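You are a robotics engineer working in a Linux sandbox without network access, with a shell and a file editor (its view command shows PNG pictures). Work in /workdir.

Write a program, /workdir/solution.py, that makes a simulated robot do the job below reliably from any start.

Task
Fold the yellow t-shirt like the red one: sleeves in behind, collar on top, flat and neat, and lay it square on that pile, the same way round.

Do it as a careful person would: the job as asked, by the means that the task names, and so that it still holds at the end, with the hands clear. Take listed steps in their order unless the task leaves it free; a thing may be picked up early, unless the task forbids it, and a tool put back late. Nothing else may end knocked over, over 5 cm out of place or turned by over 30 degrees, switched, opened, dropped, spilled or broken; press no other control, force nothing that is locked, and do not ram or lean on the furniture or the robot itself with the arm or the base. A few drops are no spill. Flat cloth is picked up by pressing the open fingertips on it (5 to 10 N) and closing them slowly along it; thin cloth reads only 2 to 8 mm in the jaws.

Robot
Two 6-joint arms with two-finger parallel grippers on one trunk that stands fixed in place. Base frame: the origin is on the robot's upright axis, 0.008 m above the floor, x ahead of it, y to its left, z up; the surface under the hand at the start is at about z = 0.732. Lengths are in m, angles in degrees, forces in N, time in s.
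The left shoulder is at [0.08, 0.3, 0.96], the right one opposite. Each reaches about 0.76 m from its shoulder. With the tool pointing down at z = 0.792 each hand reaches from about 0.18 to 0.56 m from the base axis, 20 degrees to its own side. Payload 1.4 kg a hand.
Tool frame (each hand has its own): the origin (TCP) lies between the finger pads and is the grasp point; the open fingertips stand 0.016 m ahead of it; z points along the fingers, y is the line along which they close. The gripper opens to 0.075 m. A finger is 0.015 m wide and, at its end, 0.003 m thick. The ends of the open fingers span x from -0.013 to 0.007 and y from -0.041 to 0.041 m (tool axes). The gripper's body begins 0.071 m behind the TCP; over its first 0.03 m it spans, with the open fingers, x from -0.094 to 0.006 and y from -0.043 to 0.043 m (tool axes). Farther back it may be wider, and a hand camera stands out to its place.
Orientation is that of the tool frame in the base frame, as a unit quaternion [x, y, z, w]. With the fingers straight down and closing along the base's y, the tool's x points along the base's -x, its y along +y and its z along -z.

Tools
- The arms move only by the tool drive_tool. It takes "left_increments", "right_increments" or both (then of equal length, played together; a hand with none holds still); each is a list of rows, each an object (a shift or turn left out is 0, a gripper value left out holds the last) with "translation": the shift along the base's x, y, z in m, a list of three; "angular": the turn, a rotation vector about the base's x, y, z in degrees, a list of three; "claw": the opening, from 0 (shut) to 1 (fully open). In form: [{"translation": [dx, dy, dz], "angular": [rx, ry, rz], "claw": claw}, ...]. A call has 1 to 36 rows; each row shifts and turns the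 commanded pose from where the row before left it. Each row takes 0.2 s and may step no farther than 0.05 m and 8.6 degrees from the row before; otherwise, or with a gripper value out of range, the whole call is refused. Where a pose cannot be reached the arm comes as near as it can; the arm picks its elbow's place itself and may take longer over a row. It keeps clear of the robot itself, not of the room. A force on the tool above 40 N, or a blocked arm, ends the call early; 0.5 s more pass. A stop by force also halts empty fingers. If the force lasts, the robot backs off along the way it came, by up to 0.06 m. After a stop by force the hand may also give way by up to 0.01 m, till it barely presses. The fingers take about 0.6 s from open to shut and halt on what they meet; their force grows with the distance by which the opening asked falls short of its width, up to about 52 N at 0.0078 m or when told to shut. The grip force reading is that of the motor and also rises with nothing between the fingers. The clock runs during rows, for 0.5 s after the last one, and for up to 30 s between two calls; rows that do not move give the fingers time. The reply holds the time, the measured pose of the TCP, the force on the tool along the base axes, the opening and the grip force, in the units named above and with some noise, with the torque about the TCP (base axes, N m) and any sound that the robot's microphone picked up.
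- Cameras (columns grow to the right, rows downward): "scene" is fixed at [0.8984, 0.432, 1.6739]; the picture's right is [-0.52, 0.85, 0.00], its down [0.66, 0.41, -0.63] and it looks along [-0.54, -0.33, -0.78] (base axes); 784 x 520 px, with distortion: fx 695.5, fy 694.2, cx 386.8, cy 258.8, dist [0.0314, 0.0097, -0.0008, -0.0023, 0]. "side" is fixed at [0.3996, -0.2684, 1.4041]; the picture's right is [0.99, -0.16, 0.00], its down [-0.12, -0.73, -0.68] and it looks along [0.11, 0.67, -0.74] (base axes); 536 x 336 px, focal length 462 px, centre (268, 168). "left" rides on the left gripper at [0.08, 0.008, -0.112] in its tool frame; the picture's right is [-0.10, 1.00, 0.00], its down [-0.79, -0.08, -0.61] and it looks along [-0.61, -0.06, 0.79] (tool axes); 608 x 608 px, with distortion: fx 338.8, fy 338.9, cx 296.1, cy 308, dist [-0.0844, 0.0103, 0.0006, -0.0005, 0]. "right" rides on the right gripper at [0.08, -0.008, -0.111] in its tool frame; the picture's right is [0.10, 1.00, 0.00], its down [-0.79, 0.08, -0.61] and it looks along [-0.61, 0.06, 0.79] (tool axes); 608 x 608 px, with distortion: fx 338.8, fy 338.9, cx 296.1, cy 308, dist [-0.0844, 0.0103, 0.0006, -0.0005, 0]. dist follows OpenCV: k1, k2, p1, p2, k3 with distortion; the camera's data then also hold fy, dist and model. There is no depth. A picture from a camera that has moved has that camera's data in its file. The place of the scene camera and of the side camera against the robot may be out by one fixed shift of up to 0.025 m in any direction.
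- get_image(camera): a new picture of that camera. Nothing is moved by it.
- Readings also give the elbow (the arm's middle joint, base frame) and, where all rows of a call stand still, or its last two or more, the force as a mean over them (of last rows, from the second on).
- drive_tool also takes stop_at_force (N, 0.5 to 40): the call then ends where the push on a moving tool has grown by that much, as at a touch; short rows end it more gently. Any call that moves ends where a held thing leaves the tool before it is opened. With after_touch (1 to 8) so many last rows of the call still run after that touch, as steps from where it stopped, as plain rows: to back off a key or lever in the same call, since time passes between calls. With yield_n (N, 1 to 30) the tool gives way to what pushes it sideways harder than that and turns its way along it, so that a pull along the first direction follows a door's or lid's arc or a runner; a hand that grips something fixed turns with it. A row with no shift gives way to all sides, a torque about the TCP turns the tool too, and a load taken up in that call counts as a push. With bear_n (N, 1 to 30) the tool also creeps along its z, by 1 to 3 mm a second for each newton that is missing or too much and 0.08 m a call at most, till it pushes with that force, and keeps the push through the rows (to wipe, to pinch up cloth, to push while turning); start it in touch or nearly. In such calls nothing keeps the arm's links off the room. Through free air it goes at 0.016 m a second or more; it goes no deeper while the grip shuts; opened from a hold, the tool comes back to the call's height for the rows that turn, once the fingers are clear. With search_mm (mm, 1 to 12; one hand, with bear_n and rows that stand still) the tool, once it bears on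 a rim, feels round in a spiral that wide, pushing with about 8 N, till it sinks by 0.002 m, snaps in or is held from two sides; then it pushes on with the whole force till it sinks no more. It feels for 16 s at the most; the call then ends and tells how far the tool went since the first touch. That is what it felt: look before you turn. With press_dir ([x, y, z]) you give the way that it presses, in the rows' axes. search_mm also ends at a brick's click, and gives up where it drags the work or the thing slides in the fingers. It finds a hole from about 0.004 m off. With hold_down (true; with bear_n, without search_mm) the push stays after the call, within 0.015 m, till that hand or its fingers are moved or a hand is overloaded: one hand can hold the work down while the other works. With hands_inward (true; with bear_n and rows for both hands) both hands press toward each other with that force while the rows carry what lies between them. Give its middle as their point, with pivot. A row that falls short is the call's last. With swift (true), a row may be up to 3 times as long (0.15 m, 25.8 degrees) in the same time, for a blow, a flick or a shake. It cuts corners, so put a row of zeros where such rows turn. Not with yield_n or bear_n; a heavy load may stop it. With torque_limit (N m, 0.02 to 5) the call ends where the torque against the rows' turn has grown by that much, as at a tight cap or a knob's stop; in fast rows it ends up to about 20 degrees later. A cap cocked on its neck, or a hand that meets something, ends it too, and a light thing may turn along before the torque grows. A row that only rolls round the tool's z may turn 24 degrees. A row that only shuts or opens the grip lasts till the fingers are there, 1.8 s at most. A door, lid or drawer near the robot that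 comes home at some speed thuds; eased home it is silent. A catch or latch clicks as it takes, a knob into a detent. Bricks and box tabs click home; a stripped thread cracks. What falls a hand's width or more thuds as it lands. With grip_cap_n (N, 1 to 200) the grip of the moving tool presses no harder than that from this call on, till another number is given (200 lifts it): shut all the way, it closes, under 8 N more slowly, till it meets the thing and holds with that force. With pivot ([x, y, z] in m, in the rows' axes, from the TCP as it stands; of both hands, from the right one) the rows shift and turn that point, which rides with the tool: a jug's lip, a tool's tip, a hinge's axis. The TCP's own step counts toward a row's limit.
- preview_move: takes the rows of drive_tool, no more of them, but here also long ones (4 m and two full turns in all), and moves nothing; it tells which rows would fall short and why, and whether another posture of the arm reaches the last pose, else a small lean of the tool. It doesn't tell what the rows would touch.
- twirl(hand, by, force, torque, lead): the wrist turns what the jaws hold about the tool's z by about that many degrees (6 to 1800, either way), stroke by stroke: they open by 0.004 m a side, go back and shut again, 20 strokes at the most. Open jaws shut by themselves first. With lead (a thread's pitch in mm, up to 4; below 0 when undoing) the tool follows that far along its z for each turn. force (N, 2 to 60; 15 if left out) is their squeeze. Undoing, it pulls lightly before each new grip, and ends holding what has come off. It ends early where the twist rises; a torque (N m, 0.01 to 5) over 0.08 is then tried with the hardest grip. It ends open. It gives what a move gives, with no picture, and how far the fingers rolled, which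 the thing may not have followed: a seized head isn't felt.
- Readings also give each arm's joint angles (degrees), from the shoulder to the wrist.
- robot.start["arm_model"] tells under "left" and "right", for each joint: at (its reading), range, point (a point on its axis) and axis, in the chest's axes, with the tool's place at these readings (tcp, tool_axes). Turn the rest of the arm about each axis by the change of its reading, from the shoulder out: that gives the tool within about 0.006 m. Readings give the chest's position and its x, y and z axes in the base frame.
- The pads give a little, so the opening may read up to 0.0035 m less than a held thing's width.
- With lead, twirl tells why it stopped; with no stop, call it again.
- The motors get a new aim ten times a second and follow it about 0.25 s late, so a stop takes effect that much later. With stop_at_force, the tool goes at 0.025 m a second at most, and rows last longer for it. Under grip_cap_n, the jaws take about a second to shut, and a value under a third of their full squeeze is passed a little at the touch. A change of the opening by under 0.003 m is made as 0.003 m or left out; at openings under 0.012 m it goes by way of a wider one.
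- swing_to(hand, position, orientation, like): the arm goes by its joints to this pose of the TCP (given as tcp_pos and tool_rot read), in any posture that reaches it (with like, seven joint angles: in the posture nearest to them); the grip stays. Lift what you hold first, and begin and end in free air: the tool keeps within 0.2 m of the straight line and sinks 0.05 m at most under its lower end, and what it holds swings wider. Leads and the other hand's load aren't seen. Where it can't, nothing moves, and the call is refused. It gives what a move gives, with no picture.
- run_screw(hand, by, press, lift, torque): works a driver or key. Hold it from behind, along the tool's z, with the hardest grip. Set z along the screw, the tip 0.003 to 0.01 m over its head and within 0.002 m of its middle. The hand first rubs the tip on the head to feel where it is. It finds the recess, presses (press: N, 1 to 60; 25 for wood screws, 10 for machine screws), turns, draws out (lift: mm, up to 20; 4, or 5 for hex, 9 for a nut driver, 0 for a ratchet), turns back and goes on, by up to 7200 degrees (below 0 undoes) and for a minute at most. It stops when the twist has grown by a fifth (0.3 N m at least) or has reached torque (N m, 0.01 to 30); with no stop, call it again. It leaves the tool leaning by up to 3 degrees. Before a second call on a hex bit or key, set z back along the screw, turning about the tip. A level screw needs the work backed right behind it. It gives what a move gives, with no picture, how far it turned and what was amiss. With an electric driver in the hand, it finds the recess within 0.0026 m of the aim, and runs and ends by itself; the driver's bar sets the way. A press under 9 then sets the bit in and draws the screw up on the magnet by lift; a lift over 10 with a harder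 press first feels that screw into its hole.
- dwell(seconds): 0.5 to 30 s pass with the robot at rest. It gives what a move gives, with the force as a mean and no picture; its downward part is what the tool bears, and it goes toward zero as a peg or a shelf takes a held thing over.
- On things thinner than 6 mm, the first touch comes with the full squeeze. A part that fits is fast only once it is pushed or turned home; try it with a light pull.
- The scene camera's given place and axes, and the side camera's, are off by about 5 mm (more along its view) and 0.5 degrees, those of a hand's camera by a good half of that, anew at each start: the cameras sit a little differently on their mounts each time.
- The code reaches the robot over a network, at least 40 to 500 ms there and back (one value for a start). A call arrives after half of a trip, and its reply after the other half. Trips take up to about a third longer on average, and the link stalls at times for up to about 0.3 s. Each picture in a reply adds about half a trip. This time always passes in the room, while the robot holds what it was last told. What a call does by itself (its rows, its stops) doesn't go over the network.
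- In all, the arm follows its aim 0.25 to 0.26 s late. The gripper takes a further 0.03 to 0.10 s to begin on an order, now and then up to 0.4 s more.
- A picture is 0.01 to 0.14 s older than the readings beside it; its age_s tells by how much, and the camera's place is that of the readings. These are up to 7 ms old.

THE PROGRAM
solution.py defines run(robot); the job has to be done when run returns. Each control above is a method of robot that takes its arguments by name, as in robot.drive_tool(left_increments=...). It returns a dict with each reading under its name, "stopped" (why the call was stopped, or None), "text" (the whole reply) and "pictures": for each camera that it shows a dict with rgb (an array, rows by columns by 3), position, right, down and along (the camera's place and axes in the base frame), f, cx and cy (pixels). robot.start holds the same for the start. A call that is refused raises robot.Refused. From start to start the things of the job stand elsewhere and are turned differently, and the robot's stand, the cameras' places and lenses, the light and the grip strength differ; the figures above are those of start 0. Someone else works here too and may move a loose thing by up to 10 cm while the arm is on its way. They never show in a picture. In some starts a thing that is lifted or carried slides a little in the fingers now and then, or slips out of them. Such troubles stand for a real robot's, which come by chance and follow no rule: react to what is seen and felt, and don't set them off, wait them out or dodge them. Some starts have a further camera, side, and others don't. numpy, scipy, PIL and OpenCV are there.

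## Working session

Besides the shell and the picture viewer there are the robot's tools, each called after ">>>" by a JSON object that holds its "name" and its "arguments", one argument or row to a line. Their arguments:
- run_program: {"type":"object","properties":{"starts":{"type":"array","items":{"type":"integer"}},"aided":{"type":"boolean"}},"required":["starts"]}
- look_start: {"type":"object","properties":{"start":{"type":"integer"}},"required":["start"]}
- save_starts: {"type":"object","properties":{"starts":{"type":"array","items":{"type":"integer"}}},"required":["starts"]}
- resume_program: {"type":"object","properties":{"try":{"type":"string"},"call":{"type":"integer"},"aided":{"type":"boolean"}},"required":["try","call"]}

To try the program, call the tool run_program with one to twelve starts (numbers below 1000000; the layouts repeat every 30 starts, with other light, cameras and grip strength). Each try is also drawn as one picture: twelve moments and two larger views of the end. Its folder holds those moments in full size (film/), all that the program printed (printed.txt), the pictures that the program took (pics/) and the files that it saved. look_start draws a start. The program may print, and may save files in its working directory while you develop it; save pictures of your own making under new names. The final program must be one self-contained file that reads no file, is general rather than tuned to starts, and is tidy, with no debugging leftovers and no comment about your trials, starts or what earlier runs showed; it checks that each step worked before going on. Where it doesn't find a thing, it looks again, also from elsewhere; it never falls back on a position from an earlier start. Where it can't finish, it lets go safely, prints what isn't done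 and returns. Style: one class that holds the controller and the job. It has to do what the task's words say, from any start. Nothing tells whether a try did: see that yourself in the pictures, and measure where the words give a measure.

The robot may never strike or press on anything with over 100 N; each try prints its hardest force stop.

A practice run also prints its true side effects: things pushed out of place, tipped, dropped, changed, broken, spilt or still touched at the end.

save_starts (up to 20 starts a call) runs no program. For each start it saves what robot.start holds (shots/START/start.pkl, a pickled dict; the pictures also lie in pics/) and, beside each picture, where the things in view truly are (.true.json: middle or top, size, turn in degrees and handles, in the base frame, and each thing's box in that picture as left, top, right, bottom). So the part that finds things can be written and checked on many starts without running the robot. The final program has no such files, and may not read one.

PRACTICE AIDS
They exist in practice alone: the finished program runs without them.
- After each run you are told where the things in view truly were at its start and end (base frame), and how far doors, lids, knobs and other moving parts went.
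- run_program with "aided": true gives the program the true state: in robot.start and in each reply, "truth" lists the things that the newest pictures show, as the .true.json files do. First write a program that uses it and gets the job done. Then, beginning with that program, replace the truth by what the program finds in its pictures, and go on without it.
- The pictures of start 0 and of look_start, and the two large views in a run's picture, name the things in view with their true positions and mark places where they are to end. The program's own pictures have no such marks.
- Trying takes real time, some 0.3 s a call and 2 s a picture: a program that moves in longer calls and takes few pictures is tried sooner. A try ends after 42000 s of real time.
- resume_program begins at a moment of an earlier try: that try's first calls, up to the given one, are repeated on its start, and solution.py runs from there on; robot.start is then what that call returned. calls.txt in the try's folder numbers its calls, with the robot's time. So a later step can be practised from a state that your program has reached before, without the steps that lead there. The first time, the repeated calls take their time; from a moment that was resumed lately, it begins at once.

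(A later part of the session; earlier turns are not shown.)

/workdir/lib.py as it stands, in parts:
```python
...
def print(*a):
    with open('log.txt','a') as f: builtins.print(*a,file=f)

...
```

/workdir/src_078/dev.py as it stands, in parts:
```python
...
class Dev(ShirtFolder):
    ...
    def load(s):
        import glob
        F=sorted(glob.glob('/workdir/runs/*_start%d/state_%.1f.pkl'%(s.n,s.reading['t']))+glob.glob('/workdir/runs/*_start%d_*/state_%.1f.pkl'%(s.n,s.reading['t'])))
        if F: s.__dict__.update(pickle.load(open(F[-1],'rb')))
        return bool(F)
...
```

```bash
cd /workdir && sed -n 790,1160p solution.py
```

```text
        """Makes strokes, (start, way), on the shirt on the pile with the right hand's fingertips, which may spread."""
        by_shoulder = np.linalg.norm(local(packet, self.arms["right"].point[0])) < 0.27
        axes = attitude(packet.yaw, -22 if by_shoulder else 0)
        stages = ((0, 0.085, 0, 2), (0, 0.062, 0, 1), (0, 0.007, press, 4), (1, 0.007, press, 2), (1, 0.007, press, 2),
                  (1, 0.085, 0, 4))
        path = [self.reach("right", start + share * way + (PILE_TOP + z) * UP, axes, 0.05 + share * spread, push, rows)
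                for (start, way), (share, z, push, rows) in product(strokes, stages)]
        if self.travel({"right": path[0]}):
            self.move({"right": path[1:]}, patience=8)

    def pat(self, packet, goal, press):
        """Pats the shirt on the pile all over, stroking it toward the frame goal."""
        strokes = []
        for at in product((0.054, -0.008, -0.07), (0.045, -0.045)):
            way = spot(goal, *at) - spot(packet, *at)
            strokes.append((spot(packet, *at), way * min(2, LONGEST_STROKE / (np.linalg.norm(way) + 1e-9))))
        # Pushed cloth buckles, so the strokes that pull go first.
        self.stroke(packet, sorted(strokes, key=lambda stroke: (packet.origin - stroke[0]) @ stroke[1]), press)

    def smooth(self, packet):
        """Spreads out the crease that the grip leaves along the left side of the shirt on the pile."""
        strokes = [(spot(packet, u, packet.size[1] / 2 - 0.048), 0.009 * packet.axes[1]) for u in (0.03, -0.015)]
        self.stroke(packet, strokes, 3.5, spread=0.018)

    def withdraw(self):
        """Sets down whatever is still held, and takes both hands clear."""
        for hand, arm in self.arms.items():
            with suppress(self.robot.Refused):
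                at = arm.goal
                if not arm.width and self.holding(hand):
                    low = np.r_[at.tip[:2], min(at.tip[2], self.table + 0.07)]
                    path = [self.reach(hand, low, at.axes, width, rows=3) for width in (0, 0.04)]
                    self.move({hand: path}, patience=8)
                high = np.r_[at.tip[:2], max(at.tip[2], self.table + 0.14)]
                self.move({hand: [self.reach(hand, high, at.axes, max(arm.width, 0.04))]}, patience=4)
        for hand in SIDE:
            with suppress(self.robot.Refused):
                self.step_aside(hand)

    # ------------------------------------------------------------ folding the sides

    def turn_in(self, side, edge, home, bite, spare, ahead, height, drop, press):
        """Turns the edge at (u, v), whose place in the open shirt is home, onto the back; v counts outward."""
        line = self.pile.size[1] / 2 - FOLD_INSET
        u, v = np.clip(home, edge - 0.04, edge + 0.04) - [0, bite]
        end = spot(self.shirt, u + ahead, side * (2 * line - v + spare), drop)
        start, inward = spot(self.shirt, edge[0], side * edge[1]), -side * self.shirt.axes[1]
        grips = [self.plan_grip(hand, start, bearing(inward), bite, end + 0.02 * inward) for hand in SIDE]
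        grip = min(filter(None, grips), key=lambda it: it.cost - 6 * SIDE[it.hand] * side, default=None)
        if grip is None:
            return False
        known = self.outline()
        if self.pinch([grip], press):
            path = self.arc(grip, self.arms[grip.hand].goal.tip, end, height * (v - line))
            self.move({grip.hand: path}, step=0.03, patience=6)
            self.let_go([grip.hand], inward)
        self.track(known[:, side * known[1] < line - 0.03])
        return True

    def fold_side(self, side, sleeve=True):
        """Turns one side in, first by the hem's corner and then by the cuff, till nothing of it stands out."""
        hem_tries = cuff_tries = 0
        while True:
            u, v = points = self.outline() * [[1], [side]]
            out = u[v > self.pile.size[1] / 2 + 0.032]
            if not len(out):
                return
            if out.min() < 0.05 or out.max() < self.cut.length / 2:
                corner = points[:, np.argmax(v - (u if out.min() < 0.05 else 0))]
                reached = hem_tries < 4 and any(self.turn_in(
                    side, corner + [up, 0], (up, self.cut.half), bite=0.025 + 0.004 * hem_tries, spare=0.01,
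                    ahead=-0.006, height=0.9, drop=0.012, press=2.5 + 0.5 * hem_tries)
                    for up in (0.022, 0.035, 0.05, 0.07, 0.1))
                hem_tries += 1
            elif not sleeve:
                return
            else:
                corner = points[:, np.argmax(v + 0.3 * u)]
                ahead, spare = CUFF_AIM[side]
                reached = cuff_tries < 4 and any(self.turn_in(
                    side, corner + along, self.cut.cuff[1] + along, bite=0.022 + 0.004 * cuff_tries, spare=spare,
                    ahead=ahead, height=0.7, drop=0.02, press=2.5 + 0.5 * cuff_tries)
                    for along in np.outer((0, 0.4, 0.8), self.cut.cuff[0] - self.cut.cuff[1]))
                cuff_tries += 1
            if not reached:
                raise RuntimeError("a side of the shirt can't be turned in")

    def stretch(self, shirt):
        """How far from their shoulders the hands have to go to turn the sleeves in, with the shirt in a frame."""
        u, v = self.cut.cuff[1]
        return max(np.linalg.norm(local(shirt, self.arms[hand].point[0]) - [u, side * out])
                   for hand, side in SIDE.items() for out in (0, v))

    def draw_near(self):
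        """Slides the shirt by its hem to where it is easiest to reach on the free table; it swivels on its chest."""
        outline, yaw, lever = self.outline(), self.shirt.yaw, 0.7 * self.cut.length
        chest = spot(self.shirt, lever, 0)
        free = (clearance(self.table_top) > 0.04) & (clearance(1 - self.pile.mask) > 0.06)

        def drawn(pull, spin):
            return frame(chest - (lever + pull) * heading(yaw + spin), yaw + spin)

        def cost(by):
            shirt = drawn(*by)
            blocked = 1 - self.on_map(free, shirt.origin + outline.T @ shirt.axes[:2]).mean()
            way = np.linalg.norm(shirt.origin - self.shirt.origin)
            return max(self.stretch(shirt), FULL_STRETCH - 0.1) + 0.1 * way + 5 * blocked

        pull, spin = min(product(np.arange(0, 0.2, 0.01), range(-39, 40, 3)), key=cost)
        places = [spot(drawn(share * pull, share * spin), 0.03, 0, 0.003) for share in np.linspace(0, 1, 7)]
        self.slide("left" if spin < 0 else "right", places, attitude(yaw), spin)

    def fold_sides(self):
        """Turns both sides in. Where a sleeve is out of reach, the hem is narrowed and the shirt drawn near first."""
        for _ in range(3):
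            if self.stretch(self.shirt) < FULL_STRETCH:
                break
            for side in (-1, 1):
                self.fold_side(side, sleeve=False)
            self.draw_near()
        # The left sleeve goes under the right one, which holds it in while that side hangs down over the pile.
        for side in (1, -1):
            self.fold_side(side)

    # -------------------------------------------------------------- folding in half

    def draw_away(self, far):
        """Slides the strip away from the robot by its neck."""
        places = [spot(self.shirt, self.cut.length - 0.035 + u, 0) for u in np.linspace(0, far, 5)]
        hand = "left" if places[-1][1] > 0 else "right"
        outward = attitude(bearing(places[-1] - self.arms[hand].point[0]), 10)
        self.slide(hand, places, self.reach(hand, places[-1] + 0.03 * UP, outward, 0).axes)

    def hem_corners(self):
        """Where each hand is to take the strip's hem."""
        u, v = self.outline()
        across = {hand: side * ((side * v[u < u.min() + 0.04]).max() - 0.024) for hand, side in SIDE.items()}
        return {hand: spot(self.shirt, u[np.abs(v - at) < 0.01].min(), at) for hand, at in across.items()}

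    def take_hem(self):
        """Pinches both corners of the hem, once they lie clear of the trunk and the table's edge; returns the grips."""
        misses = 0
        for _ in range(7):
            corners = self.hem_corners()
            both = np.array(list(corners.values()))
            from_edge = self.on_map(clearance(self.table_top), both).min()
            lacking = max(HEM_CLEAR - both[:, 0].min(), 0.016 - from_edge) + 0.004 * misses
            if lacking > 0:
                self.draw_away(lacking + 0.028)
                continue
            pitch = 25 + max(0, 220 * (0.135 - np.linalg.norm(corners["left"] - corners["right"])))
            grips = [next(filter(None, (self.plan_grip(
                hand, corner, self.shirt.yaw - SIDE[hand] * slant, HEM_BITE + 0.003 * min(misses, 3),
                corner + (0.52 - corner[0]) * self.shirt.axes[0] + 0.03 * UP, SIDE[hand] * (slant + 10),
                np.arange(pitch, 56, 5), -90 * SIDE[hand]) for slant in (10, 20, 0, 30, -10))), None)
                for hand, corner in corners.items()]
            if all(grips) and self.pinch(grips, 2.5 + 0.3 * misses):
                return grips
            misses += 1
            self.track(self.outline())
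        raise RuntimeError("the hem can't be picked up")

    def sight_collar(self):
        """(u, v) of the middle of the collar's end as the hands see it while they hold the hem over it, or None."""
        self.rest()
        views = [self.picture(hand) for hand in SIDE]
        u, v = local(self.shirt, self.places(np.argwhere(self.patch(views, "yellow", 0.005))))
        end = np.max(u[np.abs(v) < 0.08], initial=0)
        shoulders = v[(u > end - 0.035) & (np.abs(v) < 0.13)]
        if len(shoulders) and abs(np.ptp(shoulders) - self.pile.size[1]) < 0.05:
            return end, (shoulders.max() + shoulders.min()) / 2
        return None

    def fold_in_half(self):
        """Lifts the hem, which draws the collar within reach, and lays it on the shoulders; returns the place."""
        for _ in range(3):
            grips = self.take_hem()
            ahead = self.shirt.axes[0]
            draw = np.clip(spot(self.shirt, self.cut.length, 0)[0] - 0.54, 0, 0.2)
            back = np.clip(min(grip.inner[0] for grip in grips) - HEM_CLEAR - 0.005, 0, draw)
            rise = np.interp(draw - back, [0, 0.025, 0.07, 0.105], [0.085, 0.125, 0.18, 0.22])
            half = np.linalg.norm(grips[0].inner - grips[1].inner) / 2 + HEM_STRETCH

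            def path(grip, collar_u, collar_v):
                start = grip.inner - back * ahead
                end = spot(self.shirt, collar_u - HEM_SHORT - HEM_BITE, collar_v + HEM_SHIFT + SIDE[grip.hand] * half)
                lift = [self.reach(grip.hand, start + z * UP, attitude(*grip.first), 0) for z in (0.04, rise)]
                return lift + self.arc(grip, start + rise * UP, end + 0.03 * UP, 0.13)

            over = self.move({grip.hand: path(grip, self.cut.length - draw, 0)[:7] for grip in grips}, 0.025, 8)
            if over and all(map(self.holding, SIDE)):
                collar = self.sight_collar() or self.sight_collar() or (self.cut.length - draw, 0)
                self.move({grip.hand: path(grip, *collar)[7:] for grip in grips}, 0.02, 8)
                self.let_go(SIDE, ahead)
                self.travel({hand: pose([0.4, 0.25 * side, self.table + 0.2], attitude(-45 * side, 15), OPEN)
                             for hand, side in SIDE.items()})
                return spot(self.shirt, collar[0] - self.cut.length / 4, collar[1], PACKET_RIM)
            self.move({grip.hand: [self.reach(grip.hand, grip.inner + z * UP, attitude(*grip.first), 0)
                                   for z in (0.08, 0.015)] for grip in grips}, 0.025, 8)
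            self.let_go(SIDE, -0.4 * ahead)
            known = self.outline()
            self.track(known[:, known[0] > self.cut.length / 2])
            self.draw_away(max(0, self.outline()[0].min()) + 0.02)
        raise RuntimeError("the hem keeps slipping from the fingers")

    # ----------------------------------------------------------------- onto the pile

    def least_dip(self, tip, yaw, skew, lean, dips):
        """The flattest of dips at which the right hand can slide to tip and back out; infinite if none."""
        out = 0.06 * heading(yaw - lean * (90 + skew)) + 0.02 * UP
        return next((dip for dip in dips if all(self.comfortable("right", at, flipped(yaw, skew, dip, lean))
                                                for at in (tip, tip + out))), np.inf)

    def plan_scoop(self, packet):
        """Where the right hand takes the packet's side, and at which skew, so that it can also lay it down."""
        u, v = local(packet, self.rim(self.cloth))
        sides = v[np.abs(u - GRIP_AHEAD) < 0.04]
        out = -sides.min() - GRIP_DEPTH
        hold = spot(packet, GRIP_AHEAD, -out, 0.01)
        # The packet falls back a little as it is swung round to the left.
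        landing = spot(self.pile, *LANDING + [GRIP_AHEAD + 0.00013 * wrap(self.pile.yaw - packet.yaw), out, 0])
        # While the packet hangs over the pile's right edge, a skew brings the wrist toward the shoulder.
        shoulder = local(self.pile, self.arms["right"].point[0]) - [GRIP_AHEAD, -self.pile.size[1] / 2]
        skews = [skew for skew in range(-15, 66, 5)
                 if skew <= 0 or np.linalg.norm(shoulder + [0.18 * np.sin(np.radians(skew)), 0]) > 0.12]
        plans = [Record(skew=skew, out=out, hang=sides.max() + out, landing=landing,
                        dip=self.least_dip(hold, packet.yaw, skew, 1, range(28, 60, 4)),
                        last_dip=self.least_dip(landing, self.pile.yaw, skew, -1, range(20, 80, 4)))
                 for skew in skews]
        plan = min(plans, key=lambda it: 0.35 * abs(it.skew - 20) + it.dip + 0.3 * it.last_dip)
        if plan.dip + plan.last_dip == np.inf:
            raise RuntimeError("the folded shirt or the pile is out of reach")
        return plan

    def scoop(self, place):
        """Slides a finger under the packet's right side and shuts on all its layers; returns it and the plan."""
        glide = 0.0025
        for attempt in range(5):
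            self.find_pile()
            packet = self.measure_packet(place, self.shirt.yaw)
            if np.abs(packet.size - self.pile.size).max() > 0.08:
                raise RuntimeError("the shirt hasn't folded to the size of the pile")
            place = spot(packet, 0, 0, PACKET_RIM)
            plan = self.plan_scoop(packet)
            # Pushed along the table at a skew, the fingertip jams: it goes in square and swivels under the cloth.
            inward, aslant = packet.axes[1], heading(packet.yaw + 90 - plan.skew)
            square, skewed = (flipped(packet.yaw, skew, plan.dip, 1) for skew in (0, plan.skew))
            hold = spot(packet, GRIP_AHEAD, -plan.out, glide)
            under = hold - 0.03 * aslant + 0.02 * inward
            beside = under - (GRIP_DEPTH + 0.016 + (under - hold) @ inward) * inward
            above = self.jaw(beside + 0.07 * UP, square, GAPE)
            if not (self.travel({"right": above})
                    and self.unmoved("right", "yellow", self.cloth, beside + 0.01 * UP, 0.12)):
                continue
            shut = self.move({"right": [
                self.jaw(beside + 0.01 * UP, square, GAPE), self.jaw(beside, square, GAPE, 1),
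                self.jaw(under, square, GAPE, 1, rows=6),
                self.jaw(hold - 0.01 * aslant + 0.002 * UP, skewed, GAPE, rows=1),
                self.jaw(hold + 0.005 * UP, skewed, 0, rows=5), self.jaw(hold + 0.012 * UP, skewed, 0)]}, patience=2)
            if not shut or not self.holding("right", 0.005 - 0.0005 * attempt):
                glide += -0.001 if shut else 0.004
            elif attempt > 1 or self.unmoved("left", "red", self.pile.mask, spot(self.pile, 0, 0, 0.03), 0.16, 0.13):
                return packet, plan
            self.move({"right": [self.jaw(at + 0.005 * UP, axes, GAPE) for at, axes in
                                 [(hold, skewed), (under, square)] * shut + [(beside, square)]] + [above]}, patience=6)
        raise RuntimeError("the folded shirt can't be picked up whole")

    def across_pile(self, plan, waypoints, rows=2):
        """Poses of the right hand for waypoints of the packet's way across the pile."""
        pile, path = self.pile, []
        for far, high, lean, share in waypoints:
            # The folded end lags behind. A twist about the hem brings it level, while the hem stays on the pile.
            twist = share * (32 - 0.35 * max(plan.skew, 15))
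            right = far * (plan.out + pile.size[1] / 2) + 0.06 * np.sin(np.radians(twist))
            axes = flipped(pile.yaw + twist, plan.skew, min(plan.last_dip, LAYING_DIP), lean)
            goal = self.reach("right", plan.landing + high * plan.hang * UP - right * pile.axes[1], axes, 0,
                              -high * SHIRT_WEIGHT, rows)
            # Where the hand has to lean to get there, it swings the packet's lower edge out.
            ahead, left, _ = pile.axes @ goal.axes @ axes.T @ -UP
            goal.tip -= high * np.array([0.014 + 0.08 * ahead, 0.06 * min(left, 0), 0]) @ pile.axes
            path.append(goal)
        return path

    def carry(self, path):
        """Takes the packet through waypoints; True if it is still held."""
        done = self.move({"right": path}, step=0.047, patience=8)
        held = self.holding("right", 0.002)
        if held and not done:
            raise RuntimeError("the arm was stopped on its way to the pile")
        return held

    def draw_to_pile(self, place):
        """Drags the packet up to the pile by its side, while the left hand's camera watches; returns the plan."""
        post = np.array([0.34, 0.28, 1.06])
        for _ in range(3):
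            self.travel({"left": self.reach("left", post, attitude(bearing(self.pile.origin - post), 30), OPEN)})
            packet, plan = self.scoop(place)
            lift = [self.reach("right", spot(packet, GRIP_AHEAD, left - plan.out, z),
                               flipped(packet.yaw, plan.skew, plan.dip, lean), 0)
                    for left, z, lean in ((0.005, 0.05, 0.75), (0, 0.095, 0.5))]
            if self.carry(lift + self.across_pile(plan, APPROACH)):
                return plan
            self.survey()
            place = self.rim(self.cloth).mean(0) + PACKET_RIM * UP
        raise RuntimeError("the folded shirt keeps slipping from the fingers")

    def lay_on_pile(self, plan):
        """Turns the packet over like a page, which brings the collar on top.

        Its lower edge keeps to the pile throughout, for the side fold would drop open if it hung free.
        """
        if not (self.carry(self.across_pile(plan, TURN_OVER)) and self.carry(self.across_pile(plan, LAY_DOWN, 4))):
            raise RuntimeError("the folded shirt slipped from the fingers over the pile")
        axes = self.arms["right"].goal.axes
        out = (GRIP_DEPTH + 0.03) / np.cos(np.radians(plan.skew)) * heading(self.pile.yaw + 90 + plan.skew)
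        self.move({"right": [self.jaw(plan.landing + by, axes, 0.04, rows=4) for by in (0, out, out + 0.05 * UP)]},
                  patience=8)

    def finish_off(self):
        """Pats the shirt flat, strokes it into place if need be, and makes sure that it lies square on the pile."""
        pile = self.pile
        top, size = spot(pile, 0, 0, PILE_TOP + PACKET_RIM), pile.size + PILE_FRINGE
        packet = goal = self.measure_packet(top, pile.yaw)
        for attempt in range(4):
            if attempt:
                # The top layer slides ahead of the others, so a shift is made good only in part at first.
                goal = frame(packet.origin + (0.4 + 0.2 * attempt) * (pile.origin - packet.origin), pile.yaw)
                self.pat(packet, goal, 3.5)
            self.pat(goal, goal, 7)
            if not attempt:
                self.smooth(packet)
            packet = self.measure_packet(top, pile.yaw)
            off = max(np.linalg.norm(spot(packet, *corner) - spot(pile, *corner))
                      for corner in product(*np.outer(size, [-0.5, 0.5])))
            if not SQUARE_ENOUGH < off < 0.08:
                break
        points = local(pile, self.rim(self.cloth))
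        edges = np.array([points.max(1), -points.min(1)]) - size / 2
        if np.abs(packet.size - size).max() > 0.025:
            raise RuntimeError("the shirt on the pile hasn't the size of the others")
        if np.abs(edges).max() > 0.025 or abs(packet.yaw - pile.yaw) > 10:
            raise RuntimeError("the shirt doesn't lie square on the pile")

    # --------------------------------------------------------------------- the job

    def do_job(self):
        try:
            views = self.calibrate()
            self.map_table(views)
            self.pile = self.measure_pile(views)
            self.find_pile()
            self.find_shirt()
            self.fold_sides()
            place = self.fold_in_half()
            plan = self.draw_to_pile(place)
            self.lay_on_pile(plan)
            self.finish_off()
        except (RuntimeError, ValueError, self.robot.Refused) as trouble:
            print(f"Not done: the shirt doesn't lie neatly folded on the pile ({trouble}).")
        finally:
            self.withdraw()


def run(robot):
    ShirtFolder(robot).do_job()
```

>>> {"name": "run_program", "arguments": {
  "starts": [5000,5001,5002,5003,5004,5005,5006,5007,5008,5009,5010,5011]
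}}

```text
start 5000: the program ran to its end; ended at 243 s after 136 calls; force stops 0; side effects: none; picture: runs/078_start5000/film.png
truly, at the start (base frame, m): yellow t-shirt middle [0.456, -0.012, 0.736], its own corners (two of the hem, then the upper outer ends) [[0.242, -0.15, 0.736], [0.26, 0.15, 0.736], [0.57, 0.212, 0.737], [0.543, -0.248, 0.737]], the middle of its top edge [0.636, -0.023, 0.736], 100% lying open; folded red t-shirt middle [0.339, -0.415, 0.764], turned -120.0 degrees; folded white t-shirt middle [0.342, -0.413, 0.744], turned -123.0 degrees
truly, at the end (base frame, m): yellow t-shirt middle [0.326, -0.413, 0.786], its own corners (two of the hem, then the upper outer ends) [[0.425, -0.42, 0.781], [0.374, -0.498, 0.776], [0.369, -0.391, 0.788], [0.331, -0.457, 0.789]], the middle of its top edge [0.415, -0.463, 0.776], 30% lying open; folded red t-shirt middle [0.339, -0.415, 0.764], turned -120.0 degrees; folded white t-shirt middle [0.342, -0.413, 0.744], turned -123.0 degrees

start 5001: the program ran to its end; ended at 254 s after 136 calls; force stops 0; side effects: none; picture: runs/078_start5001/film.png
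truly, at the start (base frame, m): yellow t-shirt middle [0.529, 0.081, 0.75], its own corners (two of the hem, then the upper outer ends) [[0.367, -0.114, 0.75], [0.294, 0.178, 0.751], [0.571, 0.329, 0.751], [0.683, -0.117, 0.751]], the middle of its top edge [0.704, 0.125, 0.75], 100% lying open; folded red t-shirt middle [0.444, -0.383, 0.779], turned -69.0 degrees; folded white t-shirt middle [0.447, -0.372, 0.758], turned -72.0 degrees
truly, at the end (base frame, m): yellow t-shirt middle [0.438, -0.387, 0.801], its own corners (two of the hem, then the upper outer ends) [[0.512, -0.328, 0.794], [0.499, -0.373, 0.79], [0.452, -0.335, 0.802], [0.474, -0.424, 0.804]], the middle of its top edge [0.533, -0.35, 0.79], 28% lying open; folded red t-shirt middle [0.444, -0.383, 0.779], turned -69.0 degrees; folded white t-shirt middle [0.447, -0.372, 0.758], turned -72.0 degrees

start 5002: the program ran to its end; ended at 247 s after 136 calls; force stops 0; side effects: none; picture: runs/078_start5002/film.png
truly, at the start (base frame, m): yellow t-shirt middle [0.503, 0.036, 0.743], its own corners (two of the hem, then the upper outer ends) [[0.324, -0.145, 0.742], [0.277, 0.152, 0.743], [0.567, 0.279, 0.743], [0.639, -0.176, 0.743]], the middle of its top edge [0.681, 0.064, 0.742], 100% lying open; folded red t-shirt middle [0.541, -0.352, 0.771], turned -102.0 degrees; folded white t-shirt middle [0.545, -0.348, 0.75], turned -104.0 degrees
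truly, at the end (base frame, m): yellow t-shirt middle [0.533, -0.35, 0.793], its own corners (two of the hem, then the upper outer ends) [[0.615, -0.358, 0.786], [0.602, -0.391, 0.782], [0.585, -0.314, 0.801], [0.557, -0.386, 0.797]], the middle of its top edge [0.629, -0.374, 0.783], 28% lying open; folded red t-shirt middle [0.541, -0.352, 0.771], turned -102.0 degrees; folded white t-shirt middle [0.545, -0.348, 0.75], turned -104.0 degrees

start 5003: the program ran to its end; ended at 291 s after 147 calls; force stops 0; side effects: none; picture: runs/078_start5003/film.png
truly, at the start (base frame, m): yellow t-shirt middle [0.535, -0.083, 0.751], its own corners (two of the hem, then the upper outer ends) [[0.327, -0.229, 0.751], [0.333, 0.072, 0.751], [0.641, 0.145, 0.752], [0.631, -0.315, 0.752]], the middle of its top edge [0.715, -0.087, 0.751], 100% lying open; folded red t-shirt middle [0.44, -0.476, 0.779], turned -99.0 degrees; folded white t-shirt middle [0.446, -0.472, 0.759], turned -101.0 degrees
truly, at the end (base frame, m): yellow t-shirt middle [0.43, -0.48, 0.801], its own corners (two of the hem, then the upper outer ends) [[0.518, -0.471, 0.795], [0.497, -0.555, 0.791], [0.47, -0.444, 0.804], [0.448, -0.524, 0.803]], the middle of its top edge [0.53, -0.499, 0.791], 29% lying open; folded red t-shirt middle [0.44, -0.476, 0.779], turned -99.0 degrees; folded white t-shirt middle [0.446, -0.472, 0.759], turned -101.0 degrees

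start 5004: the program ran to its end; ended at 280 s after 145 calls; force stops 0; side effects: none; picture: runs/078_start5004/film.png
truly, at the start (base frame, m): yellow t-shirt middle [0.379, 0.011, 0.742], its own corners (two of the hem, then the upper outer ends) [[0.179, -0.147, 0.742], [0.169, 0.154, 0.742], [0.472, 0.244, 0.743], [0.488, -0.216, 0.743]], the middle of its top edge [0.559, 0.017, 0.742], 100% lying open; folded red t-shirt middle [0.347, -0.402, 0.77], turned -121.0 degrees; folded white t-shirt middle [0.349, -0.398, 0.75], turned -124.0 degrees
truly, at the end (base frame, m): yellow t-shirt middle [0.341, -0.393, 0.792], its own corners (two of the hem, then the upper outer ends) [[0.44, -0.414, 0.783], [0.375, -0.443, 0.782], [0.388, -0.384, 0.795], [0.335, -0.435, 0.792]], the middle of its top edge [0.426, -0.451, 0.783], 29% lying open; folded red t-shirt middle [0.348, -0.402, 0.77], turned -121.0 degrees; folded white t-shirt middle [0.349, -0.398, 0.75], turned -124.0 degrees

start 5005: the program ran to its end; ended at 369 s after 156 calls; force stops 0; side effects: none; picture: runs/078_start5005/film.png
truly, at the start (base frame, m): yellow t-shirt middle [0.625, -0.015, 0.736], its own corners (two of the hem, then the upper outer ends) [[0.371, -0.016, 0.736], [0.548, 0.228, 0.737], [0.842, 0.111, 0.737], [0.571, -0.261, 0.737]], the middle of its top edge [0.77, -0.121, 0.736], 100% lying open; folded red t-shirt middle [0.282, -0.273, 0.765], turned -134.0 degrees; folded white t-shirt middle [0.291, -0.273, 0.744], turned -137.0 degrees
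truly, at the end (base frame, m): yellow t-shirt middle [0.275, -0.272, 0.787], its own corners (two of the hem, then the upper outer ends) [[0.381, -0.292, 0.78], [0.294, -0.36, 0.776], [0.324, -0.265, 0.786], [0.266, -0.295, 0.785]], the middle of its top edge [0.347, -0.339, 0.776], 28% lying open; folded red t-shirt middle [0.282, -0.272, 0.765], turned -134.0 degrees; folded white t-shirt middle [0.291, -0.273, 0.744], turned -137.0 degrees; lint roller middle [0.404, -0.639, 0.76], turned -138.0 degrees

start 5006: the program ran to its end; ended at 252 s after 145 calls; force stops 0; side effects: none; picture: runs/078_start5006/film.png
truly, at the start (base frame, m): yellow t-shirt middle [0.41, 0.099, 0.733], its own corners (two of the hem, then the upper outer ends) [[0.22, -0.07, 0.733], [0.192, 0.23, 0.733], [0.49, 0.337, 0.734], [0.532, -0.121, 0.734]], the middle of its top edge [0.589, 0.115, 0.733], 100% lying open; folded red t-shirt middle [0.315, -0.316, 0.761], turned -64.0 degrees; folded white t-shirt middle [0.317, -0.308, 0.741], turned -66.0 degrees
truly, at the end (base frame, m): yellow t-shirt middle [0.314, -0.315, 0.782], its own corners (two of the hem, then the upper outer ends) [[0.385, -0.262, 0.777], [0.414, -0.348, 0.774], [0.329, -0.278, 0.785], [0.342, -0.335, 0.777]], the middle of its top edge [0.405, -0.274, 0.771], 31% lying open; folded red t-shirt middle [0.315, -0.316, 0.761], turned -64.0 degrees; folded white t-shirt middle [0.317, -0.308, 0.741], turned -66.0 degrees

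start 5007: the program ran to its end; ended at 264 s after 145 calls; force stops 0; side effects: none; picture: runs/078_start5007/film.png
truly, at the start (base frame, m): yellow t-shirt middle [0.431, 0.125, 0.749], its own corners (two of the hem, then the upper outer ends) [[0.273, -0.074, 0.749], [0.194, 0.217, 0.75], [0.468, 0.374, 0.75], [0.589, -0.07, 0.75]], the middle of its top edge [0.605, 0.172, 0.749], 100% lying open; folded red t-shirt middle [0.535, -0.27, 0.778], turned -68.0 degrees; folded white t-shirt middle [0.537, -0.259, 0.757], turned -70.0 degrees
truly, at the end (base frame, m): yellow t-shirt middle [0.526, -0.277, 0.799], its own corners (two of the hem, then the upper outer ends) [[0.597, -0.222, 0.797], [0.603, -0.279, 0.789], [0.547, -0.24, 0.801], [0.56, -0.294, 0.801]], the middle of its top edge [0.62, -0.241, 0.789], 30% lying open; folded red t-shirt middle [0.534, -0.27, 0.778], turned -68.0 degrees; folded white t-shirt middle [0.537, -0.259, 0.757], turned -70.0 degrees

start 5008: the program ran to its end; ended at 265 s after 136 calls; force stops 0; side effects: none; picture: runs/078_start5008/film.png
truly, at the start (base frame, m): yellow t-shirt middle [0.505, 0.081, 0.736], its own corners (two of the hem, then the upper outer ends) [[0.262, 0.006, 0.735], [0.361, 0.291, 0.736], [0.676, 0.266, 0.736], [0.526, -0.169, 0.736]], the middle of its top edge [0.675, 0.023, 0.735], 100% lying open; folded red t-shirt middle [0.546, -0.324, 0.764], turned -110.0 degrees; folded white t-shirt middle [0.551, -0.321, 0.743], turned -112.0 degrees
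truly, at the end (base frame, m): yellow t-shirt middle [0.536, -0.334, 0.785], its own corners (two of the hem, then the upper outer ends) [[0.627, -0.336, 0.778], [0.597, -0.419, 0.784], [0.57, -0.319, 0.789], [0.549, -0.381, 0.788]], the middle of its top edge [0.628, -0.361, 0.776], 29% lying open; folded red t-shirt middle [0.546, -0.324, 0.764], turned -110.0 degrees; folded white t-shirt middle [0.551, -0.321, 0.743], turned -112.0 degrees

start 5009: the program ran to its end; ended at 278 s after 136 calls; force stops 0; side effects: none; picture: runs/078_start5009/film.png
truly, at the start (base frame, m): yellow t-shirt middle [0.464, 0.185, 0.746], its own corners (two of the hem, then the upper outer ends) [[0.248, 0.05, 0.746], [0.271, 0.351, 0.747], [0.582, 0.407, 0.747], [0.548, -0.052, 0.747]], the middle of its top edge [0.644, 0.172, 0.746], 100% lying open; folded red t-shirt middle [0.492, -0.239, 0.775], turned -95.0 degrees; folded white t-shirt middle [0.497, -0.235, 0.754], turned -98.0 degrees
truly, at the end (base frame, m): yellow t-shirt middle [0.487, -0.242, 0.797], its own corners (two of the hem, then the upper outer ends) [[0.571, -0.217, 0.792], [0.543, -0.257, 0.786], [0.508, -0.248, 0.805], [0.502, -0.289, 0.8]], the middle of its top edge [0.586, -0.238, 0.786], 30% lying open; folded red t-shirt middle [0.492, -0.239, 0.775], turned -95.0 degrees; folded white t-shirt middle [0.497, -0.235, 0.754], turned -98.0 degrees

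start 5010: the program ran to its end; ended at 260 s after 148 calls; force stops 0; side effects: none; picture: runs/078_start5010/film.png
truly, at the start (base frame, m): yellow t-shirt middle [0.478, 0.166, 0.744], its own corners (two of the hem, then the upper outer ends) [[0.268, 0.023, 0.743], [0.278, 0.324, 0.744], [0.587, 0.393, 0.745], [0.571, -0.067, 0.745]], the middle of its top edge [0.658, 0.161, 0.743], 100% lying open; folded red t-shirt middle [0.531, -0.301, 0.772], turned -64.0 degrees; folded white t-shirt middle [0.532, -0.291, 0.752], turned -66.0 degrees
truly, at the end (base frame, m): yellow t-shirt middle [0.533, -0.305, 0.793], its own corners (two of the hem, then the upper outer ends) [[0.597, -0.232, 0.79], [0.641, -0.336, 0.781], [0.542, -0.258, 0.796], [0.565, -0.332, 0.793]], the middle of its top edge [0.618, -0.255, 0.783], 29% lying open; folded red t-shirt middle [0.531, -0.301, 0.772], turned -64.0 degrees; folded white t-shirt middle [0.532, -0.291, 0.752], turned -66.0 degrees

start 5011: the program ran to its end; ended at 287 s after 145 calls; force stops 0; side effects: none; picture: runs/078_start5011/film.png
truly, at the start (base frame, m): yellow t-shirt middle [0.441, 0.044, 0.74], its own corners (two of the hem, then the upper outer ends) [[0.246, -0.119, 0.739], [0.228, 0.182, 0.74], [0.529, 0.279, 0.74], [0.556, -0.18, 0.74]], the middle of its top edge [0.621, 0.054, 0.739], 100% lying open; folded red t-shirt middle [0.324, -0.447, 0.768], turned -92.0 degrees; folded white t-shirt middle [0.329, -0.442, 0.747], turned -94.0 degrees
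truly, at the end (base frame, m): yellow t-shirt middle [0.317, -0.447, 0.789], its own corners (two of the hem, then the upper outer ends) [[0.399, -0.426, 0.787], [0.395, -0.506, 0.779], [0.344, -0.406, 0.792], [0.338, -0.492, 0.793]], the middle of its top edge [0.418, -0.449, 0.78], 28% lying open; folded red t-shirt middle [0.324, -0.447, 0.768], turned -92.0 degrees; folded white t-shirt middle [0.329, -0.442, 0.747], turned -94.0 degrees
```

```bash
cd /workdir && python3 ev.py 078; cat runs/078_*/printed.txt; cat ev.py
```

```text
5000 off [-1 -1] yaw 2 size [197 190] edges [2 0 7 4] worst size/edge [10  7] 
5001 off [ 4 -1] yaw 0 size [197 176] edges [-4  3 -1 -3] worst size/edge [4 4] 
5002 off [-1  2] yaw -0 size [198 182] edges [ 0 -1 -1  3] worst size/edge [2 3] 
5003 off [ 2 -3] yaw -2 size [201 183] edges [ 2  1  6 -2] worst size/edge [3 6] 
5004 off [-6  3] yaw 0 size [204 183] edges [ 8 -3 -1  5] worst size/edge [5 8] 
5005 off [2 0] yaw 6 size [200 190] edges [0 7 5 8] worst size/edge [10  8] 
5006 off [ 23 -20] yaw -4 size [199 199] edges [-18  23  31  -8] worst size/edge [19 31] 
5007 off [-1 -8] yaw -1 size [202 189] edges [ 3  0 13 -3] worst size/edge [ 9 13] 
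5008 off [  1 -13] yaw 2 size [198 187] edges [-1  2 16 -8] worst size/edge [ 7 16] 
5009 off [ 3 -4] yaw 4 size [196 196] edges [-3  3 14  3] worst size/edge [16 14] 
5010 off [ 6 -3] yaw 0 size [194 192] edges [-9  4  9  3] worst size/edge [12  9] 
5011 off [5 2] yaw 0 size [198 184] edges [-6  5  0  4] worst size/edge [4 6] 
# measures the end of tries from the program's own pictures
import sys,glob,re,json,cv2,numpy as np
from solution import *
ims=[]
for d in sorted(glob.glob(f'runs/{sys.argv[1]}_*'),key=lambda d:int(re.findall(r'start(\d+)',d)[0])):
    if "can't" in open(d+'/printed.txt').read(): print(d,open(d+'/printed.txt').read()); continue
    c=ShirtFolder.__new__(ShirtFolder); c.table=0.74; c.table_top=np.ones(MAP_X.shape,np.uint8)
    c.camera_pose=lambda v:(v.place,v.axes)
    def view(f):
        j=json.load(open(f[:-3]+'json')); return Record(shot=j,rgb=cv2.imread(f)[...,::-1].copy(),place=np.array(j['position']),axes=Rotation.from_matrix(np.array([j['right'],j['down'],j['along']]).T).as_matrix())
    V=[view(f) for f in sorted(glob.glob(d+'/pics/*right.png'))[-7:]]
    end=V[-1]; red=max(V,key=lambda v:c.colours(v).red.sum()*(np.linalg.norm(v.place-end.place)<0.12))
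    for _ in range(3):
        mid=end.place+0.37*(turn(np.radians(23.5)*end.axes[:,0])@end.axes[:,2]); c.table_top=(map_distance(mid)<0.2).astype(np.uint8)
        P=c.measure_pile([red]); c.table+=(red.place[2]-c.table-PILE_RIM)*(1-0.357/P.size.sum())
    P=c.measure_pile([red]); m=c.patch([end],'yellow',0.056); k=c.box(c.rim(m),P.yaw); u,v=local(P,c.rim(m)); mm=lambda a:(1000*np.array(a)).round().astype(int)
    e=np.array([-u.min()-.0995,u.max()-.0995,-v.min()-.09,v.max()-.09]); n=re.findall(r'start(\d+)',d)[0]
    print(n,'off',mm(local(P,k.origin)),'yaw %.0f'%(k.yaw-P.yaw),'size',mm(k.size),'edges',mm(e),'worst size/edge',mm([np.abs(k.size-[.199,.18]).max(),np.abs(e).max()]),open(d+'/printed.txt').read().strip())
    U,W=np.meshgrid(np.arange(.15,-.15,-.0008),np.arange(.14,-.14,-.0008),indexing='ij');Q=P.origin+U[...,None]*P.axes[0]+W[...,None]*P.axes[1];Q[...,2]=c.table+.056
    o=cv2.remap(end.rgb,*[a.astype('f') for a in c.project(end,Q)],cv2.INTER_CUBIC); cv2.rectangle(o,(62,63),(288,312),(255,0,255),1); cv2.putText(o,n,(4,18),0,0.6,(255,255,255),2); ims.append(o[...,::-1])
ims+=[0*ims[0]]*(-len(ims)%4)
cv2.imwrite('pics/m.png',np.vstack([np.hstack(ims[i:i+4]) for i in range(0,len(ims),4)]))
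```

View /workdir/pics/m.png

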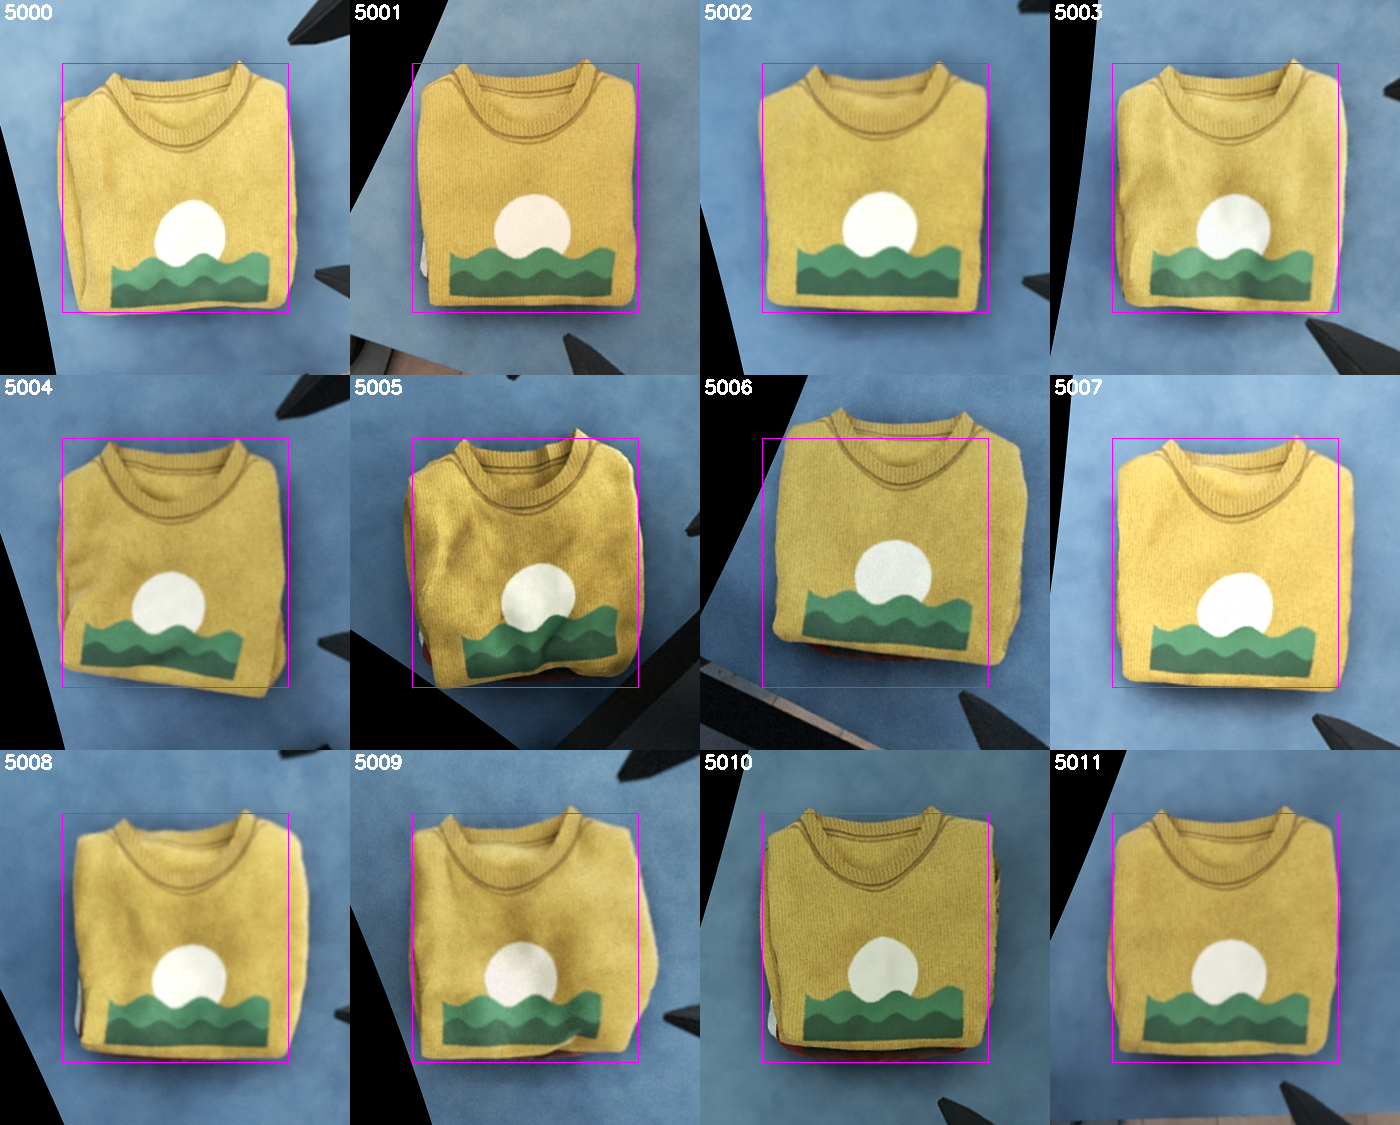

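```bash
cd /workdir && ls runs/078_start5006 runs/078_start5006/film; ls runs/078_start5006/pics | tail -24; python3 - <<'E'
import glob,json
for f in sorted(glob.glob('runs/078_start5006/pics/*right.json'))[-8:]:
    j=json.load(open(f)); print(f,j['position'],j['right'])
E
```

```text
runs/078_start5006:
calls.txt
film
film.png
pics
printed.txt
solution.py

runs/078_start5006/film:
00_0s.png
01_17s.png
02_39s.png
03_57s.png
04_74s.png
05_90s.png
06_103s.png
07_125s.png
08_149s.png
09_178s.png
10_218s.png
11_252s.png
123_left.json
123_left.png
124_right.json
124_right.png
128_left.json
128_left.png
129_right.json
129_right.png
134_left.json
134_left.png
135_right.json
135_right.png
143_right.json
143_right.png
147_right.json
147_right.png
149_right.json
149_right.png
152_left.json
152_left.png
160_right.json
160_right.png
172_right.json
172_right.png
runs/078_start5006/pics/124_right.json [0.1672, -0.2547, 1.1552] [-0.4059, 0.9132, 0.0342]
runs/078_start5006/pics/129_right.json [0.293, -0.0958, 0.8387] [-0.9687, -0.2483, -0.0007]
runs/078_start5006/pics/135_right.json [0.4071, -0.0855, 0.9315] [-0.9986, 0.0516, -0.0044]
runs/078_start5006/pics/143_right.json [0.3028, -0.3223, 1.1311] [-0.9937, 0.111, -0.0137]
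runs/078_start5006/pics/147_right.json [0.3907, 0.0377, 1.1098] [0.684, 0.6734, 0.2806]
runs/078_start5006/pics/149_right.json [0.3704, -0.1063, 0.8978] [-0.0155, 0.44, 0.8979]
runs/078_start5006/pics/160_right.json [0.3193, -0.3297, 1.1188] [0.9941, -0.1033, 0.0348]
runs/078_start5006/pics/172_right.json [0.319, -0.329, 1.118] [0.9938, -0.1067, 0.0316]
```

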